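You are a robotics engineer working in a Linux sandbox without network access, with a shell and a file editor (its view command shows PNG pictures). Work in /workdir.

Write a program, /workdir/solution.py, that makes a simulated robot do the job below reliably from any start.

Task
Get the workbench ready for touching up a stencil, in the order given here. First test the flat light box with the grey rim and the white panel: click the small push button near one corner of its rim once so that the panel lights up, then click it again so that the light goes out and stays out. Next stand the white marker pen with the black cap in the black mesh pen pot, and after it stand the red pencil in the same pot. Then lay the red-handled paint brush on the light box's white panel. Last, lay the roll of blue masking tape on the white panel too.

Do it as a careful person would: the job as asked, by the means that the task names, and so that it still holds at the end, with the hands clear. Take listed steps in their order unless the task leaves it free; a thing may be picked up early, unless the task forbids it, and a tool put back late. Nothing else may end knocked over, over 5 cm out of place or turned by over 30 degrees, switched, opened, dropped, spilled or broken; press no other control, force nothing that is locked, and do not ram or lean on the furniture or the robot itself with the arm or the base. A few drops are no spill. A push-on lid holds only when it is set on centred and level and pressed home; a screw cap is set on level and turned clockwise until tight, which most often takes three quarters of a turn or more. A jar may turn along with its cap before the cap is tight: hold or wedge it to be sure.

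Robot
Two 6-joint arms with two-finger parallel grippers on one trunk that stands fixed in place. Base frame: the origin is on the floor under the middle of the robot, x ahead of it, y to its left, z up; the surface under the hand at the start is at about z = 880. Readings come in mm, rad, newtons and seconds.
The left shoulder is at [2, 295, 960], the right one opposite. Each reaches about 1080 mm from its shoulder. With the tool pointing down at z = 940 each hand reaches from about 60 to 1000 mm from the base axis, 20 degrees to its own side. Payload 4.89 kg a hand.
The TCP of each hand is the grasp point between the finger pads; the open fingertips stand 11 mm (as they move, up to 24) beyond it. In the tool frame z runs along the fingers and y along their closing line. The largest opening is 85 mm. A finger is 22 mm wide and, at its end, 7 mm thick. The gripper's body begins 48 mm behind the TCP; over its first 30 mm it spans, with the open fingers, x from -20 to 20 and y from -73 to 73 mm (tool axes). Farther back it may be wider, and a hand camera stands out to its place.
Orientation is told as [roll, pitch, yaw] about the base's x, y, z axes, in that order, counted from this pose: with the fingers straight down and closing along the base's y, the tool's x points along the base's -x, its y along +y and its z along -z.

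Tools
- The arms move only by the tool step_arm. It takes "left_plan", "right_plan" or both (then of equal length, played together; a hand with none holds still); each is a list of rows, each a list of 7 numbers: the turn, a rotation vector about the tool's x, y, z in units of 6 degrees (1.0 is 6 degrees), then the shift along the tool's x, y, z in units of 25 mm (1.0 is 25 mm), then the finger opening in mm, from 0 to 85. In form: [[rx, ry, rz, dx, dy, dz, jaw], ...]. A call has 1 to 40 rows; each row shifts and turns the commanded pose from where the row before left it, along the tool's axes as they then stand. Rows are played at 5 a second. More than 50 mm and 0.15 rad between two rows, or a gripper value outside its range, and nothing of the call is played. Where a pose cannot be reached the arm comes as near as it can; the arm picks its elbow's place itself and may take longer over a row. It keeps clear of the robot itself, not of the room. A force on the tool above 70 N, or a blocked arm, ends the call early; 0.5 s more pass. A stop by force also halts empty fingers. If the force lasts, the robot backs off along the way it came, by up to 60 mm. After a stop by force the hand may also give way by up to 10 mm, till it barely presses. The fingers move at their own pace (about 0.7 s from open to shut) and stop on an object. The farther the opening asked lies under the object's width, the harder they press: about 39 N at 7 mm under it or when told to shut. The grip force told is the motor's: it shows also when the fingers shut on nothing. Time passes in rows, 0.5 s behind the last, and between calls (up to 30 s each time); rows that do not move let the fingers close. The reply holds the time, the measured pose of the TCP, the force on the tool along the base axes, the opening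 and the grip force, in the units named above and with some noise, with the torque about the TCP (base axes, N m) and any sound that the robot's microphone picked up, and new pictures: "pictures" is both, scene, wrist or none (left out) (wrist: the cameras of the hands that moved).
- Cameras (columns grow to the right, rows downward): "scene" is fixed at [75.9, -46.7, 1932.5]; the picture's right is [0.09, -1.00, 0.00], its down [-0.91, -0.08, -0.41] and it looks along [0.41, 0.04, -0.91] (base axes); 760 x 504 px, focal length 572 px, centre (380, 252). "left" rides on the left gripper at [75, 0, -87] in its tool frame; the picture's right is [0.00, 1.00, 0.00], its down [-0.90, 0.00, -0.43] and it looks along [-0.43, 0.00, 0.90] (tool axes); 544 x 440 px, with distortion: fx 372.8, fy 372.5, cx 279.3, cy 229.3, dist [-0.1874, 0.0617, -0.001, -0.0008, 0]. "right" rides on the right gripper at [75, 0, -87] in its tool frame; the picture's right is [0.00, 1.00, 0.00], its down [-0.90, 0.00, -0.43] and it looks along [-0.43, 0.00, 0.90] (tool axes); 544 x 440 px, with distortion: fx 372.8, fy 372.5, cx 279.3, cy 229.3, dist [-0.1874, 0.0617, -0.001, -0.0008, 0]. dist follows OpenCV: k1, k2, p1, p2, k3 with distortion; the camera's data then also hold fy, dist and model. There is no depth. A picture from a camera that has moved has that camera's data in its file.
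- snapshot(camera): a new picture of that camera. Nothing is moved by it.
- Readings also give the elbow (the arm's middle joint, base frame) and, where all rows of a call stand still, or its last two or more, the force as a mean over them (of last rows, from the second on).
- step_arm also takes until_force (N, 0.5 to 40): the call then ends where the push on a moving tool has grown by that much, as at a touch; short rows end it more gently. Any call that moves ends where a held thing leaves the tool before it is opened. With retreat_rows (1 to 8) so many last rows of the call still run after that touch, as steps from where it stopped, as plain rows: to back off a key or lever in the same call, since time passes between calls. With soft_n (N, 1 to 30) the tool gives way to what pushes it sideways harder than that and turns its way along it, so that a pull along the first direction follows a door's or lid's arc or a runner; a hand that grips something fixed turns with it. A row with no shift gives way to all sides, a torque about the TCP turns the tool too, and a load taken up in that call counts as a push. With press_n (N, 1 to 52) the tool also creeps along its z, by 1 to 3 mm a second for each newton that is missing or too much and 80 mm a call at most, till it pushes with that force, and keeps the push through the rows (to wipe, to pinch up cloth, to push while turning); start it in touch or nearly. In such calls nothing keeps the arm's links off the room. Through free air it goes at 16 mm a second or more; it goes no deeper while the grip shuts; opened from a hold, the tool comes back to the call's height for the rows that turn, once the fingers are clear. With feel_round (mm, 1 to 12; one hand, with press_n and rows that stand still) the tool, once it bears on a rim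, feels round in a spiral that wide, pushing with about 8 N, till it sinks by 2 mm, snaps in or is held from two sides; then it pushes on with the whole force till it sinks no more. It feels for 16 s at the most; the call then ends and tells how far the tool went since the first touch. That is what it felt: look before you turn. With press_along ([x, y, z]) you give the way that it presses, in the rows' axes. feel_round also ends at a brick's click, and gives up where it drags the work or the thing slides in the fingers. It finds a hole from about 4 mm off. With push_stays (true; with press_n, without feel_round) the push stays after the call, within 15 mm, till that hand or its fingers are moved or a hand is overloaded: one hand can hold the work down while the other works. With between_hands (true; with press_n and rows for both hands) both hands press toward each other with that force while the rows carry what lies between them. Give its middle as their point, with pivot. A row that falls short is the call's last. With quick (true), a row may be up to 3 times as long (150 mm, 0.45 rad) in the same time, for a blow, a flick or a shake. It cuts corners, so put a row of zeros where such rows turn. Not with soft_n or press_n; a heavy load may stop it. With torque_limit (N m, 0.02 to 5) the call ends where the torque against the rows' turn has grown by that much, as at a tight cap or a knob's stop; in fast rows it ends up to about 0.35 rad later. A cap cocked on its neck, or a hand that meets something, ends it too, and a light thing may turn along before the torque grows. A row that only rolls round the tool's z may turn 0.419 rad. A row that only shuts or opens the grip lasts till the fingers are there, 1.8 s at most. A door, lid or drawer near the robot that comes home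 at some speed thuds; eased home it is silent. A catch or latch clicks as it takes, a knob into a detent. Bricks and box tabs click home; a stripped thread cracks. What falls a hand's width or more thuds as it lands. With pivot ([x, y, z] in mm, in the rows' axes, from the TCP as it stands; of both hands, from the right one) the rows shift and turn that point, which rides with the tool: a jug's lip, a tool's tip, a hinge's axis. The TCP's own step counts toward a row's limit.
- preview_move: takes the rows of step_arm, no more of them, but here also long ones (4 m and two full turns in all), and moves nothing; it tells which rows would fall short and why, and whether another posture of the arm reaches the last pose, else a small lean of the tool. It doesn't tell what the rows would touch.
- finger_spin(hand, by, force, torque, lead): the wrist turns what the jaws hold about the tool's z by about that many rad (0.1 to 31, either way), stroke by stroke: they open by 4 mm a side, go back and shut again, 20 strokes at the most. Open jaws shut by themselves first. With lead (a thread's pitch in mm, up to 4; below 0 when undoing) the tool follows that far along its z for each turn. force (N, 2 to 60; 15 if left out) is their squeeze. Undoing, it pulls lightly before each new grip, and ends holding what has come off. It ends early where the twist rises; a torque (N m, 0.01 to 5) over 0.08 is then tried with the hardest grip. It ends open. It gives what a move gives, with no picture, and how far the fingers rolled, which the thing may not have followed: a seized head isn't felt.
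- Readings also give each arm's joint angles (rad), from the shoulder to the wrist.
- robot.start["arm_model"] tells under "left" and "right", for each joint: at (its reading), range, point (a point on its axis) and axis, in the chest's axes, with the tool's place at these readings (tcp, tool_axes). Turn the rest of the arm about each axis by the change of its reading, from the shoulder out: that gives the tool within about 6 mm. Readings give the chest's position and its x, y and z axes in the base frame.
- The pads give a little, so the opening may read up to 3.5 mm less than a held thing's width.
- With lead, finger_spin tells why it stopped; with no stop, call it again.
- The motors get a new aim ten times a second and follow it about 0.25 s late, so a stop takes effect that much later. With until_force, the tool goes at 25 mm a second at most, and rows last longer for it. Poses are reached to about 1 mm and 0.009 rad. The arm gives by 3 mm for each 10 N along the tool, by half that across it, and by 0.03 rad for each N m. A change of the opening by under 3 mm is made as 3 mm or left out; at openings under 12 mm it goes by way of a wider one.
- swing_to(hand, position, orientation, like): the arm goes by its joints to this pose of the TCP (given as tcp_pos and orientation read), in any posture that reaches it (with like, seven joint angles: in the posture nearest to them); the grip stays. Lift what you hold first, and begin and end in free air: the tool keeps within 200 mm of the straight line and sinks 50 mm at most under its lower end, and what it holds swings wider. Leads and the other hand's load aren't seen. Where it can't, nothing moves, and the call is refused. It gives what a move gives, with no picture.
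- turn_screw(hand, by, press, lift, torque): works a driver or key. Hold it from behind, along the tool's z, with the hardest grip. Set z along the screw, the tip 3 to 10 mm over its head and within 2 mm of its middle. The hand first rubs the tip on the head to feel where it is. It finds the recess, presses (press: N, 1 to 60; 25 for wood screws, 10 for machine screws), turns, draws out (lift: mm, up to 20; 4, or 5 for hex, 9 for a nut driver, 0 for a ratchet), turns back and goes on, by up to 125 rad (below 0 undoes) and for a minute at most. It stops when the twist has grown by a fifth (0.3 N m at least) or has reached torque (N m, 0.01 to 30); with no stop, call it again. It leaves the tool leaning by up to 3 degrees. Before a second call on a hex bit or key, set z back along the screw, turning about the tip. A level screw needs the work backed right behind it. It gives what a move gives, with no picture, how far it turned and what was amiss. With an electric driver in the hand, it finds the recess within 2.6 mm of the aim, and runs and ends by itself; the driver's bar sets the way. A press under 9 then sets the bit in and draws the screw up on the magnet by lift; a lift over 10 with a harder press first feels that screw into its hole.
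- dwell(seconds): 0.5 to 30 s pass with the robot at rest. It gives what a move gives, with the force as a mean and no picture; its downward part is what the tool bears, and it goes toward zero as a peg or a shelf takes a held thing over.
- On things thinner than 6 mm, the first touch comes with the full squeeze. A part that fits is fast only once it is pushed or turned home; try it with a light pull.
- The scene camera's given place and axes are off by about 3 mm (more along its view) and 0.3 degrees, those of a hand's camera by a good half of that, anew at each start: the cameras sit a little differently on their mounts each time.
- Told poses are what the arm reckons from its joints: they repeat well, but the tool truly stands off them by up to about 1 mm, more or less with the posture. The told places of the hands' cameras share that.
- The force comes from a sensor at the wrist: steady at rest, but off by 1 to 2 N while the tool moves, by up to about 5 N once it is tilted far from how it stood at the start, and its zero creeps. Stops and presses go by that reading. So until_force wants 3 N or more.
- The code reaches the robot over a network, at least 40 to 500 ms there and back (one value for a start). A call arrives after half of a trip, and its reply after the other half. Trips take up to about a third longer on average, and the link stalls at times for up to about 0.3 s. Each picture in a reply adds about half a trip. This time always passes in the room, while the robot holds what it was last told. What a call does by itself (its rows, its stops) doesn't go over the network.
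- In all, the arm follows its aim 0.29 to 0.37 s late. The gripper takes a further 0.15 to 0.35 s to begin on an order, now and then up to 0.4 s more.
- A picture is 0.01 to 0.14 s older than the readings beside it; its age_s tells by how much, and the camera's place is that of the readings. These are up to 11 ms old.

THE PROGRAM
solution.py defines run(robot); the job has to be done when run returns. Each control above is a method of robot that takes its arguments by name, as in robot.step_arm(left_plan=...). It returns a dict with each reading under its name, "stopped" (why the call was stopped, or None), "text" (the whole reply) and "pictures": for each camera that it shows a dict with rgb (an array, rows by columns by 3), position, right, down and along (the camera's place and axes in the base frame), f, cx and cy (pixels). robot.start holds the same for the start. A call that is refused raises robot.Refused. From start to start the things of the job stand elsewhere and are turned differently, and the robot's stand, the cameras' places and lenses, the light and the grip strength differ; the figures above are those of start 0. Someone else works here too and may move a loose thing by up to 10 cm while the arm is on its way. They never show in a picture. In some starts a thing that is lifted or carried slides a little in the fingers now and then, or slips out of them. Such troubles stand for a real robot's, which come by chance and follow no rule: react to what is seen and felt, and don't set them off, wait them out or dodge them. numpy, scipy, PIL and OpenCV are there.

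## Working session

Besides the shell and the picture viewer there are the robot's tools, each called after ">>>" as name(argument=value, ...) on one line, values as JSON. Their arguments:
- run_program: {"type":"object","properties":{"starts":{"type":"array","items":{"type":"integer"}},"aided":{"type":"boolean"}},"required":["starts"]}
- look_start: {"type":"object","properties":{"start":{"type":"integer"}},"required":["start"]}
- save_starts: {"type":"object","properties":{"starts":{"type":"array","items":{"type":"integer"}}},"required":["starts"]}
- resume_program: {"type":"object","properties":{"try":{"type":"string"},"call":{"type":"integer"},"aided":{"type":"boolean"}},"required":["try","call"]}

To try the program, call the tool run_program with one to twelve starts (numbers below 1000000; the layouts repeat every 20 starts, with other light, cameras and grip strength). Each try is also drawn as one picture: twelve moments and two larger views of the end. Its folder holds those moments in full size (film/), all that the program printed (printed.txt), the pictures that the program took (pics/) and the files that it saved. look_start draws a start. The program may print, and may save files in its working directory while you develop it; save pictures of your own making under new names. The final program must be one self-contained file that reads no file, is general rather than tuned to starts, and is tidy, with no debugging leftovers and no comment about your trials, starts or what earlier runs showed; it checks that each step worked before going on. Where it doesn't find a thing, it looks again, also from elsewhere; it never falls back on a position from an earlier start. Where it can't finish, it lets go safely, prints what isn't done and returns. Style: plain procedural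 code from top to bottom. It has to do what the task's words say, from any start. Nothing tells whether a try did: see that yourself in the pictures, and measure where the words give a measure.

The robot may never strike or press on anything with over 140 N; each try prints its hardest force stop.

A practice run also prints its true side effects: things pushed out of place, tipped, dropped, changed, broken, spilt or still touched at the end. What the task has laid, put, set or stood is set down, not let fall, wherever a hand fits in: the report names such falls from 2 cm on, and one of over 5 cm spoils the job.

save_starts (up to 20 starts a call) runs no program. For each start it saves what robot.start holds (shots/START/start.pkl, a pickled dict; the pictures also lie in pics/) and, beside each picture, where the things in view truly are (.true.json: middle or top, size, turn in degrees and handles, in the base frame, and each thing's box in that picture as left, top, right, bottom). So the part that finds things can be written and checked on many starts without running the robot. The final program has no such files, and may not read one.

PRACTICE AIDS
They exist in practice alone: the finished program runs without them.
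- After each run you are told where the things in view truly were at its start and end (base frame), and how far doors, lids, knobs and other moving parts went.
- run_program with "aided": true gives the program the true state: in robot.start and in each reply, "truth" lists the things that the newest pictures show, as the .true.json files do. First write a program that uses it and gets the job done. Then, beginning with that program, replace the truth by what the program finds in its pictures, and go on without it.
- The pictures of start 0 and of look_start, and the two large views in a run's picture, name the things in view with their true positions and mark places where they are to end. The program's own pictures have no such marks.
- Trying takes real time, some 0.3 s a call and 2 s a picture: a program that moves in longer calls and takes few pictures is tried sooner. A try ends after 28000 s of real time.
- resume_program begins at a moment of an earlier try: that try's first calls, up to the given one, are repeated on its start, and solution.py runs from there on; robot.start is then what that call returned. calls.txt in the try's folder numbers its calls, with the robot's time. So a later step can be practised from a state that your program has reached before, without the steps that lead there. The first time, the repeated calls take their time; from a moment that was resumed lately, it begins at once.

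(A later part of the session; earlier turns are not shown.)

```bash
cd /workdir && cat dev/build.sh && wc -l dev/*.py solution.py && cat dev/a_motion.py
```

```text
#!/bin/bash
cd /workdir
if [ "$1" = final ]; then cat dev/a_motion.py dev/b_vision.py dev/c_job.py | grep -v '# DEV$' > solution.py
else cat dev/a_motion.py dev/b_vision.py dev/c_job.py dev/z_dev.py > solution.py; fi
python3 -c "import ast;ast.parse(open('solution.py').read())" && wc -l solution.py
   407 dev/a_motion.py
   322 dev/a_motion_v1.py
   562 dev/aided_v1.py
    32 dev/b_truth.py
   285 dev/b_vision.py
   252 dev/b_vision_v1.py
    55 dev/base0.py
   559 dev/c_job.py
    29 dev/data.py
     7 dev/ed.py
    20 dev/mont.py
     9 dev/ov.py
    15 dev/pk.py
     8 dev/rep.py
    12 dev/sheet.py
    27 dev/shelf.py
    39 dev/t2.py
    36 dev/t3.py
    32 dev/t_held.py
    46 dev/t_plan.py
    32 dev/t_vis.py
    22 dev/v_base.py
    13 dev/x_lift.py
    28 dev/x_tape.py
     8 dev/xs.py
    42 dev/z_dev.py
  1293 solution.py
  4192 total
"""Gets the workbench ready: tests the light box, stands the marker and the pencil in
the pen pot, and lays the brush and the masking tape on the light box's panel."""
from functools import lru_cache

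import cv2
import numpy as np
from scipy.spatial.distance import cdist
from scipy.spatial.transform import Rotation

# All lengths are in mm, in the base frame unless said otherwise.
UP = np.array([0.0, 0.0, 1.0])
DOWN = np.diag([-1.0, 1.0, -1.0])
SIDE = {"left": 1, "right": -1}
JOINT_LOW = np.array([-2.9, -1.55, 0.2, -1.05, 0.4, -2.95])
JOINT_HIGH = np.array([2.9, 1.85, 2.72, 4.6, 2.74, 2.95])
UPPER_ARM, FOREARM, WRIST_SIDE, WRIST_LINK, HAND_LENGTH = 425.0, 392.0, 134.0, 100.0, 242.0
# A hand's camera in the tool frame, and the way in which it looks past the fingers.
CAMERA, CAMERA_RAY = np.array([75.0, 0.0, -87.0]), np.array([-0.31, 0.0, 0.95])

BENCH = 880.0
SHELF_UNDERSIDE = BENCH + 510
WORK_AREA = (np.array([150.0, -520.0]), np.array([850.0, 480.0]))
# Rectangles in the light box's own axes: half sizes, and how far their middles lie along its x.
BOX = (np.array([160.0, 210.0]), 0.0)
PANEL = (np.array([126.0, 185.0]), -9.0)
BENCH_TOP = (np.array([310.0, 700.0]), -95.0)
BOX_TOP = BENCH + 22
BUTTON = np.array([140.0, 165.0, 2.0])
POT_RADIUS, POT_FLOOR, POT_RIM = 40.0, BENCH + 6, BENCH + 98
TAPE_OUTER, TAPE_CORE, TAPE_INNER, TAPE_WIDTH = 56.0, 41.0, 38.0, 25.0
# Length, width and height of the long things as they lie.
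SIZE = {"marker": (132.0, 17.0, 17.0), "pencil": (172.0, 7.6, 7.6), "brush": (220.0, 51.0, 17.0)}
PENS = ("marker", "pencil")
# How far a thing is lifted straight up before it is carried; the roll may have to shed the iron's cord.
LIFT = {"marker": 30.0, "pencil": 30.0, "brush": 30.0, "tape": 150.0}
THINGS = ("box", "iron", "pot", "marker", "pencil", "brush", "tape")

WOOD = np.array([182.0, 155.0, 127.0])
RED, BLUE, DARK, BLACK, PALE, TEAL, BRIGHT = range(7)
# For each thing: the colour at its middle, the height of that middle, the search's
# step and angles, and the least contrast along its outline that counts as found.
SEARCH = {"box": (None, 22.0, 14.0, range(-40, 41, 5), 0.5),
          "button": (DARK, 24.0, 3.0, [0], 0.55),
          "iron": (None, 20.0, 12.0, range(0, 360, 10), 0.45),
          "pot": (None, 0.0, 4.0, [0], 0.56),
          "tape": (None, 18.0, 5.0, [0], 0.5),
          "marker": (PALE, 8.5, 5.0, range(0, 360, 6), 0.62),
          "pencil": (RED, 3.8, 3.0, range(0, 360, 3), 0.5),
          "brush": (RED, 8.5, 7.0, range(0, 360, 6), 0.55)}
WALLS = {"box": 18.0, "pot": 96.0, "tape": TAPE_WIDTH}

# The robot, its last reply, the jaws' orders, what each hand holds and how far the job is.
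state = {}
# The things as last seen, each as (middle, unit direction).
seen = {}


# ---------------------------------------------------------------- geometry

def unit(v):
    return np.asarray(v, float) / np.linalg.norm(v)


def heading(angle):
    return np.array([np.cos(angle), np.sin(angle), 0.0])


def turn(vector):
    return cv2.Rodrigues(np.array(vector, float))[0]


def flat_axes(direction):
    """Axes of a lying thing: along it, across it, up."""
    along = heading(np.arctan2(direction[1], direction[0]))
    return np.column_stack([along, np.cross(UP, along), UP])


def tool_axes(camera_side, fingers):
    """Tool axes with z along `fingers` and x as near to `camera_side` as can be."""
    z = unit(fingers)
    y = unit(np.cross(z, camera_side))
    return np.column_stack([np.cross(y, z), y, z])


def leaning(azimuth, tilt):
    """Tool axes with the fingers leaning toward `azimuth` and the camera on the other side."""
    return turn(azimuth * UP) @ turn([0, -tilt, 0]) @ DOWN


def angle_between(a, b):
    return np.arccos(np.clip((np.trace(a.T @ b) - 1) / 2, -1, 1))


def within(points, rectangle, margin=0.0):
    """Which points lie in a rectangle that goes with the light box, grown by `margin`."""
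    (middle, direction), (half, shift) = seen["box"], rectangle
    return (np.abs(((points - middle) @ flat_axes(direction))[..., :2] - [shift, 0]) < half + margin).all(axis=-1)


def ground(points):
    return np.where(within(points, BOX), BOX_TOP, BENCH) if "box" in seen else BENCH


def grid(low, high, step):
    """Level points from low to high, as rows by columns by 3."""
    xs, ys = np.arange(low[0], high[0], step), np.arange(low[1], high[1], step)
    return np.stack(np.meshgrid(xs, ys, [0.0]), axis=-1)[:, :, 0]


def fingertip(opening):
    """How far the fingertips stand beyond the TCP."""
    return float(np.interp(opening, [20, 30, 45, 60, 85], [23.9, 23.4, 21.6, 18.7, 10.8]))


def chain(a, b, radius, count):
    """Spheres (x, y, z, radius) in a row from a to b."""
    return np.column_stack([np.linspace(a, b, count), np.full(count, float(radius))])


def placed(spheres, p, R):
    return np.column_stack([spheres[:, :3] @ R.T + p, spheres[:, 3]])


# ---------------------------------------------------------------- the arm's shape

def solve_arm(hand, p, R):
    """Joint angles and the links as spheres (inner links, wrist), or None if out of reach."""
    side = SIDE[hand]
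    base = np.array([60.0, 420.0 * side, 960.0])
    z = R[:, 2]
    wrist3 = p - HAND_LENGTH * z
    reach = wrist3 - base
    radius = np.hypot(reach[0], reach[1])
    if radius < WRIST_SIDE + 40:
        return None
    pan = np.arctan2(reach[1], reach[0]) + side * np.arcsin(WRIST_SIDE / radius)
    ahead, inward = heading(pan), -side * heading(pan + np.pi / 2)
    link = unit(np.cross(z, -side * inward))
    wrist2 = wrist3 - WRIST_LINK * link
    out, high = (wrist2 - base) @ ahead, wrist2[2] - base[2]
    cosine = (out ** 2 + high ** 2 - UPPER_ARM ** 2 - FOREARM ** 2) / (2 * UPPER_ARM * FOREARM)
    if abs(cosine) > 1:
        return None
    bend = np.arccos(cosine)
    lift = np.arctan2(out, high) - np.arctan2(FOREARM * np.sin(bend), UPPER_ARM + FOREARM * cosine)
    joints = np.array([-side * pan, lift, bend,
                       lift + bend + np.pi / 2 - np.arctan2(link @ ahead, link[2]),
                       np.arccos(np.clip(z @ inward, -1, 1)),
                       side * np.arctan2(np.cross(link, R[:, 0]) @ z, -link @ R[:, 0])])
    elbow = base + UPPER_ARM * (np.sin(lift) * ahead + np.cos(lift) * UP)
    wrist1 = wrist2 - WRIST_SIDE * inward
    inner = np.vstack([chain(base, base + 165 * inward, 62, 4),
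                       chain(base + 138 * inward, elbow + 138 * inward, 50, 9),
                       chain(elbow - 10 * inward, elbow + 160 * inward, 62, 4),
                       chain(elbow, wrist1, 42, 10)])
    wrist = np.vstack([chain(wrist1 - 25 * inward, wrist2, 44, 5),
                       chain(wrist2 - 25 * link, wrist3, 44, 4),
                       chain(wrist3 - 25 * z, wrist3 + 95 * z, 44, 4)])
    return joints, inner, wrist


@lru_cache
def gripper_shape(opening):
    """The gripper as spheres in the tool frame: (finger pads, the rest with the camera)."""
    half, tip = opening / 2, fingertip(opening)
    pads, rest = [], [chain([0, -20, -70], [0, 20, -70], 23, 3), chain([0, 0, -108], [0, 0, -140], 40, 2),
                      chain([75, 0, -97], [80, 0, -105], 22, 2), chain([40, 0, -125], [65, 0, -115], 12, 3)]
    for s in (-1, 1):
        knuckle, hinge = [s * (half + 27), tip - 52], [s * (53 + 0.14 * opening), -64 - 0.25 * opening]
        for x in (-7, 7):
            pads.append(chain([x, s * (half + 4), tip - 4], [x, s * (half + 4), tip - 36], 4.5, 5))
            rest.append(chain([x, s * (half + 10), tip - 40], [x, *knuckle], 8, 3))
            rest.append(chain([x, *knuckle], [x, *hinge], 8, 5))
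            rest.append(chain([1.6 * x, s * (half + 8), tip - 50], [1.6 * x, s * 14, -70], 9, 3))
        rest.append(chain([0, *hinge], [0, s * 30, -86], 13, 3))
    return np.vstack(pads), np.vstack(rest)


def hand_pose(hand):
    now = state["now"]
    R = Rotation.from_euler("xyz", now[hand + "_orientation"]).as_matrix() @ DOWN
    return np.array(now[hand + "_tcp_pos"], float), R


def other(hand):
    return "left" if hand == "right" else "right"


def whole_arm(hand):
    """All spheres of an arm as it stands."""
    p, R = hand_pose(hand)
    arm = solve_arm(hand, p, R)
    gripper = placed(np.vstack(gripper_shape(round(state["now"][hand + "_opening"]))), p, R)
    return np.vstack([gripper, *arm[1:]]) if arm else gripper


# ---------------------------------------------------------------- clearance

def ring(middle, axis, radius, thickness):
    first = unit(np.cross([0.0, 1.0, 0.01], axis))
    angles = np.radians(np.arange(0, 360, 12))[:, None]
    points = middle + radius * (np.cos(angles) * first + np.sin(angles) * np.cross(axis, first))
    return np.column_stack([points, np.full(len(points), thickness)])


def body(name, middle, direction):
    """A small thing as spheres."""
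    if name == "tape":
        return ring(middle, direction, TAPE_OUTER - 11, TAPE_WIDTH / 2)
    length, width, height = SIZE[name]
    if name in PENS:
        return chain(middle - direction * (length - width) / 2, middle + direction * (length - width) / 2, width / 2, 18)
    strips = [chain([a, side, 0], [b, side, 0], height / 2, 8)
              for a, b, sides in ((-104, -8, (-6, 6)), (8, 102, (-17, 0, 17))) for side in sides]
    return placed(np.vstack(strips), middle, flat_axes(direction))


def surroundings(hand, opening, skip=(), loaded=False):
    """What a hand has to keep clear of, and its own shape.

    Large things are upright prisms with round corners: x, y, direction, half sizes, corner radius, foot, top.
    """
    shapes = {"box": (*BOX[0], 0, 0, BOX_TOP), "pot": (0, 0, POT_RADIUS, 0, POT_RIM),
              "iron": (125, 33, 30, 0, BENCH + 165)}
    # The shelf reaches out over the light box's middle; the wall is just behind the box.
    box_x = seen["box"][0][0] if "box" in seen else 580.0
    prisms = [[box_x + 475, 0, 1, 0, 500, 2000, 0, SHELF_UNDERSIDE, 3000], [box_x + 705, 0, 1, 0, 500, 2000, 0, 0, 3000]]
    spheres = [np.array([[0.0, 0.0, 0.0, 0.0]])]
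    for name, (middle, direction) in seen.items():
        if name == "pot":
            spheres.append(ring(np.array([*middle[:2], POT_RIM - 3]), UP, POT_RADIUS - 1, 3.0))
        if name in shapes and name not in skip:
            prisms.append([*middle[:2], *direction[:2], *shapes[name]])
        elif name not in skip:
            doubt = 12.0 if name in state["standing"] and "pot" not in skip else 0.0
            spheres.append(body(name, middle, direction) + [0, 0, 0, doubt])
    pads, rest = gripper_shape(round(opening))
    if loaded:
        rest = np.vstack([rest, state["held"][hand]["shape"]])
    return {"hand": hand, "prisms": np.array(prisms, float), "spheres": np.vstack(spheres),
            "far arm": whole_arm(other(hand)), "pads": pads, "rest": rest}


def gap_to(spheres, prisms):
    x, y, c, s, half_a, half_b, corner, foot, top = prisms.T
    dx, dy, z = spheres[:, :1] - x, spheres[:, 1:2] - y, spheres[:, 2:3]
    a, b = np.abs(dx * c + dy * s) - half_a, np.abs(dy * c - dx * s) - half_b
    aside = np.hypot(np.maximum(a, 0), np.maximum(b, 0)) + np.minimum(np.maximum(a, b), 0) - corner
    above = np.maximum(foot - z, z - top)
    gap = np.hypot(np.maximum(aside, 0), np.maximum(above, 0)) + np.minimum(np.maximum(aside, above), 0)
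    return (gap - spheres[:, 3:]).min()


def gap_between(a, b):
    return (cdist(a[:, :3], b[:, :3]) - a[:, 3:] - b[:, 3]).min()


def gaps(room, poses):
    """Yields the least gap to the room and the robot at each pose; -inf where it is out of reach."""
    last = None
    for p, R in poses:
        arm = solve_arm(room["hand"], p, R)
        if (arm is None or (arm[0] < JOINT_LOW).any() or (arm[0] > JOINT_HIGH).any()
                or last is not None and np.abs(arm[0] - last).max() > 1.0):
            yield -np.inf
            return
        last, inner, wrist = arm
        rest = placed(room["rest"], p, R)
        outer = np.vstack([rest, wrist])
        whole = np.vstack([placed(room["pads"], p, R), outer, inner])
        yield min(gap_to(whole, room["prisms"]), gap_between(whole, room["spheres"]),
                  (outer[:, 2] - outer[:, 3]).min() - BENCH, gap_between(whole, room["far arm"]) - 20,
                  gap_between(rest, inner) - 10, gap_between(wrist, inner[:13]) - 10)


def clearance(room, poses):
    return min(gaps(room, poses))


# ---------------------------------------------------------------- moving

def lean_and_spin(hand, p, R):
    """The tool's lean from upright and its spin, counted the way the last joint can turn."""
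    axis = np.cross(-UP, R[:, 2])
    lean = axis * np.arctan2(np.linalg.norm(axis), -R[2, 2]) / max(np.linalg.norm(axis), 1e-9)
    upright = turn(-lean) @ R @ DOWN
    spin = np.arctan2(upright[1, 0], upright[0, 0])
    arm = solve_arm(hand, p, R)
    if arm:
        spin += 2 * np.pi * np.round((SIDE[hand] * (arm[0][5] - arm[0][0]) - spin) / (2 * np.pi))
    return lean, spin


def line(hand, start, goal, step=35.0):
    """Poses from start (left out) to goal, at most `step` apart."""
    (p0, _), (p1, _) = start, goal
    (lean0, spin0), (lean1, spin1) = lean_and_spin(hand, *start), lean_and_spin(hand, *goal)
    angle = np.linalg.norm(lean1 - lean0) + abs(spin1 - spin0)
    count = int(np.ceil(max(np.linalg.norm(p1 - p0) / step, angle / 0.13, 1)))
    return [(p0 + t * (p1 - p0), turn(lean0 + t * (lean1 - lean0)) @ turn((spin0 + t * (spin1 - spin0)) * UP) @ DOWN)
            for t in np.arange(1, count + 1) / count]


def play(hand, poses, **options):
    """Plays the poses; returns why the robot stopped early, or None."""
    p, R = hand_pose(hand)
    rows = []
    for next_p, next_R in poses:
        rotation = Rotation.from_matrix(R.T @ next_R).as_rotvec(degrees=True) / 6
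        rows.append([*rotation.tolist(), *(R.T @ (next_p - p) / 25).tolist(), float(state["jaw"][hand])])
        p, R = next_p, next_R
    for first in range(0, len(rows), 40):
        state["now"] = state["robot"].step_arm(**{hand + "_plan": rows[first:first + 40]}, **options)
        trace(hand, poses[min(first + 40, len(poses)) - 1])  # DEV
        if state["now"]["stopped"]:
            return state["now"]["stopped"]
    return None


def move(hand, p, R, step=35.0, **options):
    return play(hand, line(hand, hand_pose(hand), (p, R), step), **options)


def shift(hand, by, step=35.0, **options):
    p, R = hand_pose(hand)
    return move(hand, p + by, R, step, **options)


def set_jaw(hand, opening):
    state["jaw"][hand] = opening
    play(hand, [hand_pose(hand)] * 5)


def is_at(hand, p, R, distance, angle):
    at, axes = hand_pose(hand)
    return np.linalg.norm(at - p) < distance and angle_between(axes, R) < angle


def spin_needed(hand, p, R):
    return abs(lean_and_spin(hand, p, R)[1] - lean_and_spin(hand, *hand_pose(hand))[1])


def ways(hand, start, goal):
    """Lists of stops from start to goal, the short and low ones first."""
    (p0, R0), (p1, R1) = start, goal
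    between = line(hand, start, goal)
    halfway = between[(len(between) - 1) // 2][1]
    found = [[]]
    for height in {max(p0[2], p1[2]), *(min(p0[2], p1[2]) + np.array([0, 45, 90, 140, 200, 280]))}:
        over0, over1 = ((np.array([*p[:2], max(p[2], height)]), R) for p, R in (start, goal))
        found += [[over0, over1], [over0], [over1]]
        for via in grid((260, -300), (600, 420), 80).reshape(-1, 3) + height * UP:
            found += [[over0, (via, halfway), over1], [(via, halfway), over1], [over0, (via, R0), (via, R1), over1]]

    def effort(stops):
        points = np.array([p for p, _ in stops])
        return np.linalg.norm(np.diff(points, axis=0), axis=1).sum() + 2 * points[:, 2].max() + 10 * len(stops)

    return sorted(([start, *way, goal] for way in found), key=effort)


def route(room, start, goal, step):
    """The first way that keeps well clear, else the clearest: its poses, or None if each would touch."""
    hand = room["hand"]
    ends = [(pose[0], clearance(room, [pose])) for pose in (start, goal)]
    touching = min(2.0, ends[0][1] - 1.5)
    if ends[1][1] < touching or ends[1][1] == -np.inf:
        return None
    best, best_spare = None, -np.inf
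    for stops in ways(hand, start, goal):
        if any(clearance(room, [stop]) < touching for stop in stops[1:-1]):
            continue
        poses = [pose for a, b in zip(stops, stops[1:]) for pose in line(hand, a, b, step)]
        spare = np.inf
        for (p, _), gap in zip(poses, gaps(room, poses)):
            wanted = min(22.0, *(end_gap - 3 + 0.1 * np.linalg.norm(p - end) for end, end_gap in ends))
            spare = min(spare, gap - wanted) if gap >= touching and gap > -np.inf else -np.inf
            if spare <= best_spare:
                break
        else:
            best, best_spare = poses, spare + 2
            if spare >= 0:
                break
    log("   route", hand, best and len(best), round(best_spare, 1), [round(e[1]) if e[1] > -999 else None for e in ends], best and round(max(p[2] for p, _ in best)))  # DEV
    return best


def travel(hand, p, R, skip=()):
    """Goes to a pose by a clear way; tells whether the hand got there."""
    loaded = state["held"][hand] is not None
    opening = state["now"][hand + "_opening"]
    room = surroundings(hand, opening if loaded else max(opening, state["jaw"][hand]), skip, loaded)
    poses = route(room, hand_pose(hand), (p, R), 25.0 if loaded else 35.0)
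    if not poses or play(hand, poses):
        return False
    if 2 < np.linalg.norm(hand_pose(hand)[0] - p) < 20 and move(hand, p, R):
        return False
    return is_at(hand, p, R, 6, 0.06)


def park(hand):
    """Takes a hand off to its own side, out of the scene camera's way."""
    for x, y, z in ((420.0, 345.0, 1130.0), (420.0, 345.0, 1200.0)):
        p = np.array([x, y * SIDE[hand], z])
        if is_at(hand, p, DOWN, 10, 0.1) or travel(hand, p, DOWN):
            return True
    return False
```

```bash
cd /workdir && cat dev/b_vision.py
```

```text
# ---------------------------------------------------------------- pictures

def ramp(value, low, high):
    return np.clip((value - low) / (high - low), 0, 1)


def project(picture, points):
    """Columns, rows and depths at which points show in a picture."""
    axes = np.float32([picture["right"], picture["down"], picture["along"]])
    x, y, depth = axes @ np.float32(points - np.float32(picture["position"])).reshape(-1, 3).T
    x, y = np.clip(x / np.maximum(depth, 1e-3), -3, 3), np.clip(y / np.maximum(depth, 1e-3), -3, 3)
    if "dist" in picture:
        k1, k2, p1, p2, k3 = map(float, picture["dist"])
        r2 = x * x + y * y
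        radial = 1 + r2 * (k1 + r2 * (k2 + r2 * k3))
        x, y = x * radial + 2 * p1 * x * y + p2 * (r2 + 2 * x * x), y * radial + 2 * p2 * x * y + p1 * (r2 + 2 * y * y)
    column = float(picture["cx"]) + float(picture["f"]) * x
    row = float(picture["cy"]) + float(picture.get("fy", picture["f"])) * y
    return [value.reshape(points.shape[:-1]) for value in (column, row, depth)]


def balance(camera, picture, rgb, hidden):
    """Gains for red, green and blue that give the bench's wood its usual colour."""
    points = grid(*WORK_AREA, 6.0).reshape(-1, 3) + BENCH * UP
    if "box" in seen:
        points = points[within(points, BENCH_TOP) & ~within(points, BOX, 15)]
    else:
        points = points[np.abs(points[:, 0] - 330) < 90]
    column, row, _ = project(picture, points)
    pixels = np.int32(np.clip(row, 0, len(rgb) - 1)), np.int32(np.clip(column, 0, rgb.shape[1] - 1))
    colours = rgb[pixels][hidden[pixels] == 0]
    r, g, b = np.log(colours + 8).T
    wood = colours[(colours[:, 0] > 70) & (np.abs(r - g - 0.15) < 0.25) & (np.abs(g - b - 0.22) < 0.17)]
    if len(wood) < 150:
        return state["tint"][camera]
    gains = WOOD / np.median(wood, axis=0)
    state["tint"][camera] = gains / gains.mean()
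    return state["tint"][camera] * np.clip(gains.mean(), 0.8, 1.5)


def with_colours(camera, picture):
    """Adds "colours": a map from 0 to 1 for each colour, NaN where the robot is in the way."""
    rgb = cv2.GaussianBlur(np.float32(picture["rgb"]), (0, 0), 0.7)
    hidden = np.ones(rgb.shape[:2], np.uint8)
    hidden[2:-2, 2:-2] = 0
    spheres = np.vstack([whole_arm(hand) for hand in SIDE])
    for column, row, depth, radius in zip(*project(picture, spheres[:, :3]), spheres[:, 3]):
        if depth > 1.5 * radius:
            cv2.circle(hidden, (int(column), int(row)), int(picture["f"] * radius / depth + 2), 1, -1)
    rgb = rgb * np.float32(balance(camera, picture, rgb, hidden))
    r, g, b = np.log(rgb + 8).transpose(2, 0, 1)
    level = rgb.max(axis=2)
    maps = np.float32([2.4 * ramp(r - g, 0.25, 1.1) * ramp(g - b, 0.6, 0.4),
                       ramp(b - g, 0.1, 0.3) * ramp(b - r, 0.2, 0.45),
                       2.2 * ramp(np.log(level + 1), np.log(150), np.log(40)) * ramp(np.abs(r - b), 0.55, 0.2),
                       ramp(level, 100, 55),
                       ramp(np.abs(r - b), 0.3, 0.14) * ramp(np.abs(r - g), 0.3, 0.18) * ramp(level, 70, 110),
                       ramp(g - r, 0.1, 0.2) * ramp(b - g, 0.1, 0.03) * ramp(level, 70, 110),
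                       level / 255])
    maps[:, hidden > 0] = np.nan
    return {**picture, "colours": maps}


def colour_at(view, colour, points):
    """How much of this colour shows at each point; NaN where the point can't be seen."""
    _, height, width = view["colours"].shape
    column, row, _ = project(view, points)
    row = np.float32(np.clip(row, 0, height - 2) + np.float32(colour * height))
    values = cv2.remap(view["colours"].reshape(-1, width), np.clip(column, 0, width - 2).reshape(len(points), -1),
                       row.reshape(len(points), -1), cv2.INTER_LINEAR)
    return values.reshape(column.shape)


# ---------------------------------------------------------------- outlines

def outline(name):
    """A thing's edges in its own axes, as rows of colour, then twice a point and its outward direction.

    A row counts only as far as both of its edges show, which tells a thin thing from a border.
    """
    def edge(colour, point, outward):
        return [colour, *point, *outward, *point, *outward]

    def span(colour, a, b):
        way = unit(np.subtract(b, a))
        return [colour, *a, *-way, *b, *way]

    def across(colour, places, halves):
        return [span(colour, (a, -h, 0), (a, h, 0)) for a, h in zip(places, np.broadcast_to(halves, len(places)))]

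    def lengthwise(colour, a, b, height):
        return [edge(colour, (a, 0, height), (-1, 0, 0)), edge(colour, (b, 0, height), (1, 0, 0))]

    circle = [heading(angle) for angle in np.radians(np.arange(0, 360, 18))]
    if name == "marker":
        rows = (across(PALE, np.linspace(-60, 20, 8), 8.5) + across(BLACK, np.linspace(31, 60, 6), 8.5)
                + lengthwise(PALE, -66, 26, 6) + lengthwise(BLACK, 26, 66, 6))
    elif name == "pencil":
        rows = (across(RED, np.linspace(-58, 70, 14), 3.8) + lengthwise(RED, -63, 75, 2)
                + across(PALE, [-70], 3.8) + lengthwise(PALE, -76, -63, 2))
    elif name == "brush":
        rows = (across(RED, [-100, -85, -70, -50, -30, -15, -5, 5], [13, 15, 14.5, 12, 10.5, 16, 20, 23])
                + across(BLACK, np.linspace(56, 104, 6), 26) + lengthwise(RED, -112, 13, 5)
                + lengthwise(BLACK, 50, 110, 5))
    elif name == "tape":
        rows = [span(BLUE, TAPE_CORE * out + TAPE_WIDTH / 2 * UP, TAPE_OUTER * out + TAPE_WIDTH / 2 * UP) for out in circle]
    elif name == "pot":
        rim = (POT_RIM - BENCH) * UP
        rows = [span(DARK, rim - POT_RADIUS * out, rim + POT_RADIUS * out) for out in circle[:10]]
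        rows += [edge(DARK, rim + POT_RADIUS * out, out) for out in circle]
    elif name == "rim":
        rim = (POT_RIM - BENCH) * UP
        rows = [[DARK, *rim + POT_RADIUS * out, *out, *rim + POT_RADIUS * out - 3 * UP, *out] for out in circle]
    elif name == "button":
        rows = [span(DARK, -8 * out, 8 * out) for out in circle[:10]]
    elif name == "iron":
        rows = [edge(TEAL, (a, s * half, 0), unit((slope, s, 0))) for s in (-1, 1) for a, half, slope in
                ((-125, 55, 0), (-90, 55, 0), (-55, 53, 0.1), (-20, 49, 0.15), (15, 42, 0.2), (50, 34, 0.3),
                 (85, 22, 0.35), (120, 8, 0.4))] + [edge(TEAL, (-138, b, 0), (-1, 0, 0)) for b in (-40, -25, 25, 40)]
    else:
        (a, b), steps = BOX[0], np.linspace(-0.9, 0.9, 10)
        rows = [edge(PALE, (s * a, t * b, 0), (s, 0, 0)) for s in (-1, 1) for t in steps]
        rows += [edge(PALE, (t * a, s * b, 0), (0, s, 0)) for s in (-1, 1) for t in steps]
    rows = np.float32(rows)
    return rows[:, 0], rows[:, 1:].reshape(-1, 2, 2, 3)


def contrasts(view, name, middles, directions, margin):
    """For each pose and each row of the outline: its colour just inside less that just outside."""
    colours, edges = OUTLINES[name]
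    if name == "tape":
        first, third = np.cross([0, 1, 0], directions), directions
    else:
        first, third = directions, view["position"] - middles if name in PENS else UP
    second = np.cross(third, first)
    axes = np.stack([first, second, np.cross(first, second)], axis=1)
    axes = np.float32(axes / np.linalg.norm(axes, axis=2, keepdims=True))
    points, outward = ((edges[:, :, k].reshape(-1, 3) @ axes).reshape(len(axes), -1, 2, 3) for k in (0, 1))
    points += np.float32(middles)[:, None, None]
    inner = outer = points
    if name in PENS:
        # A pen's ends are crossed as the camera sees them, however steeply it stands.
        ray = np.float32(third / np.linalg.norm(third, axis=1, keepdims=True))[:, None, None]
        outward -= ray * (outward * ray).sum(axis=3, keepdims=True)
        outward /= np.linalg.norm(outward, axis=3, keepdims=True)
    if name in WALLS:
        # Where a side wall faces the camera, the outline runs along the wall's foot.
        facing = ((np.float32(view["position"]) - points) * outward).sum(axis=3) > 0
        facing &= np.linalg.norm(edges[:, :, 0], axis=2) > TAPE_OUTER
        wall = axes[:, None, None, 2] * WALLS[name]
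        outer = points - facing[..., None] * wall
        inner = points - wall - outward if name == "pot" else outer
    width = np.linalg.norm(edges[:, 0, 0] - edges[:, 1, 0], axis=1)
    inset = np.float32(np.where(width > 0, np.minimum(margin, width / 2), margin))[:, None, None]
    inside = colour_at(view, colours[:, None], inner - inset * outward)
    if name == "pencil":
        # A highlight may run along its middle.
        inside = np.maximum(inside, colour_at(view, colours[:, None], inner - outward))
    steps = inside - colour_at(view, colours[:, None], outer + np.float32(margin) * outward)
    steps = np.clip(steps.min(axis=2), -0.3, 1)
    if name == "pot":
        # Its thin rim shows only against a light ground.
        return np.hstack([steps, np.clip(2 * contrasts(view, "rim", middles, directions, margin), 0, 1)])
    return steps


def scores(view, name, middles, directions, margin):
    """How well each pose explains the view; a pen counts by the length that it shows."""
    batches = [contrasts(view, name, middles[k:k + 4000], directions[k:k + 4000], margin)
               for k in range(0, len(middles), 4000)]
    score = np.nan_to_num(np.vstack(batches) - 0.2).mean(axis=1)
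    if name in PENS:
        rays = middles - view["position"]
        score *= np.linalg.norm(np.cross(rays, directions), axis=1) / np.linalg.norm(rays, axis=1)
    return score


def refine(view, name, middle, direction, shifts, turns):
    """Fits a pose that may vary along `shifts` and `turns`: (middle, direction, contrast, share in view, score)."""
    moves = np.array([[*s, 0, 0, 0] for s in shifts] + [[0, 0, 0, *t] for t in turns])
    pixel = np.linalg.norm(middle - view["position"]) / view["f"]
    random = np.random.default_rng(0)
    mean, spread = np.zeros(len(moves)), np.eye(len(moves))
    for margin in np.geomspace(4 + pixel, 0.6 + pixel, 12):
        tries = np.clip(random.multivariate_normal(mean, spread, 300), -4, 4)
        poses = np.hstack([middle, direction]) + tries @ moves
        best = tries[np.argsort(-scores(view, name, poses[:, :3], poses[:, 3:], margin))[:30]]
        spread = 0.3 * spread + 0.7 * (best - mean).T @ (best - mean) / len(best)
        mean = best.mean(axis=0)
    middle, direction = middle + (mean @ moves)[:3], unit(direction + (mean @ moves)[3:])
    steps = contrasts(view, name, middle[None], direction[None], 2 + pixel)[0]
    shown = ~np.isnan(steps)
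    return (middle, direction, steps[shown].mean() if shown.any() else 0.0, shown.mean(),
            scores(view, name, middle[None], direction[None], 2 + pixel)[0])


def best_fit(view, name, middles, directions, margin, freedom):
    """Refines the likeliest of these poses, and gives the best fit."""
    score = scores(view, name, middles, directions, margin)
    fits = []
    for _ in range(4):
        k = score.argmax()
        fits.append(refine(view, name, middles[k], directions[k], *freedom(middles[k], directions[k])))
        score[(np.linalg.norm(middles - middles[k], axis=1) < 25) & (directions @ directions[k] > 0.9)] = -1
    state["fits"] = fits  # DEV
    return max(fits, key=lambda fit: fit[4])


def accept(fit, least):
    """The pose (middle, direction) of a fit that shows well enough, else None."""
    state["fit"] = (round(float(fit[2]), 2), round(float(fit[3]), 2))  # DEV
    return fit[:2] if fit[2] > least and fit[3] > 0.35 else None


def find(view, name, near=None, reach=0.0):
    """Searches a view for a resting thing, on all the bench or near a point: (middle, direction) or None."""
    colour, height, cell, angles, least = SEARCH[name]
    places = grid(*(WORK_AREA if near is None else (near[:2] - reach, near[:2] + reach)), cell)
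    places[..., 2] = height + (BENCH if name in ("box", "button") else ground(places))
    if colour is None:
        places = places.reshape(-1, 3)
    else:
        shade = np.nan_to_num(colour_at(view, colour, places))
        places = places[shade - cv2.blur(shade, (15, 15)) > 0.2]
    state["fit"] = None  # DEV
    if not len(places):
        return None
    middles = np.repeat(places, len(angles), axis=0)
    directions = np.tile([UP] if name == "tape" else [heading(a) for a in np.radians(angles)], (len(places), 1))
    if name == "pencil":
        # Glare may hide its middle, so it is sought from two other points.
        middles, directions = np.vstack([middles - 30 * directions, middles + 30 * directions]), np.vstack([directions] * 2)

    def freedom(middle, direction, spread=cell):
        ray = middle - view["position"]
        if name == "tape" and np.linalg.norm(ray) < 500:
            return [*spread * np.eye(3)[:2], 6 * unit(ray)], 0.12 * np.eye(3)[:2]
        along, across, _ = flat_axes(direction).T
        return [spread * along, spread * across], [0.04 * across] if len(angles) > 1 else []

    fit = best_fit(view, name, middles, directions, cell, freedom)
    if name in seen:
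        # A thing is taken to be where it was unless another place fits clearly better.
        kept = refine(view, name, *seen[name], *freedom(*seen[name], 3.5))
        state["fits"].append(kept)  # DEV
        if kept[4] > fit[4] - 0.1 and accept(kept, 0.8 * least):
            return kept[:2]
    if name == "pencil" and "brush" in seen and gap_between(body(name, *fit[:2]), body("brush", *seen["brush"])) < -7:
        return None
    return accept(fit, least)


def find_standing(view, name, pot):
    """Searches a view for a pen that leans in the pot at this point: (middle, direction) or None."""
    length, width, _ = SIZE[name]
    room = POT_RADIUS - 2 - width / 2
    floor = grid((-room, -room), (room, room), 5.0).reshape(-1, 3)
    floor = floor[np.linalg.norm(floor, axis=1) < room]
    rim = np.array([room * heading(angle) + [0, 0, POT_RIM] for angle in np.radians(np.arange(0, 360, 8))])
    feet = np.repeat(floor, len(rim), axis=0) + (POT_FLOOR + width / 6) * UP
    rising = np.tile(rim, (len(floor), 1)) - feet
    rising /= np.linalg.norm(rising, axis=1, keepdims=True)
    middles = feet + rising * length / 2 + pot * [1, 1, 0]
    fit = best_fit(view, name, np.vstack([middles, middles]), np.vstack([rising, -rising]), 3.0,
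                   lambda *_: (0.7 * np.eye(3)[:2], 0.005 * np.eye(3)[:2]))
    return accept(fit, 0.3 if name == "marker" else 0.55)


def find_held(view, hand):
    """Fits a held pen, which may have slid or swung between the pads: (middle, direction) or None."""
    p, R = hand_pose(hand)
    held = state["held"][hand]
    x, y, z = R.T
    pads = np.array([0.0, 0.0, 12.0])
    swings = [R @ turn([0, angle, 0]) for angle in np.radians(np.arange(-66, 67, 3))]
    slides = [a * x + b * z for a in range(-28, 29, 4) for b in range(-28, 29, 4)]
    middles = np.array([p + R @ pads + swing @ (held["middle"] - pads) + slide for swing in swings for slide in slides])
    directions = np.repeat([swing @ held["direction"] for swing in swings], len(slides), axis=0)
    return accept(best_fit(view, held["name"], middles, directions, 3.0,
                           lambda _, direction: ([3 * x, 0.5 * y, 3 * z], [0.04 * np.cross(y, direction)])), 0.4)


OUTLINES = {name: outline(name) for name in (*SEARCH, "rim")}
```

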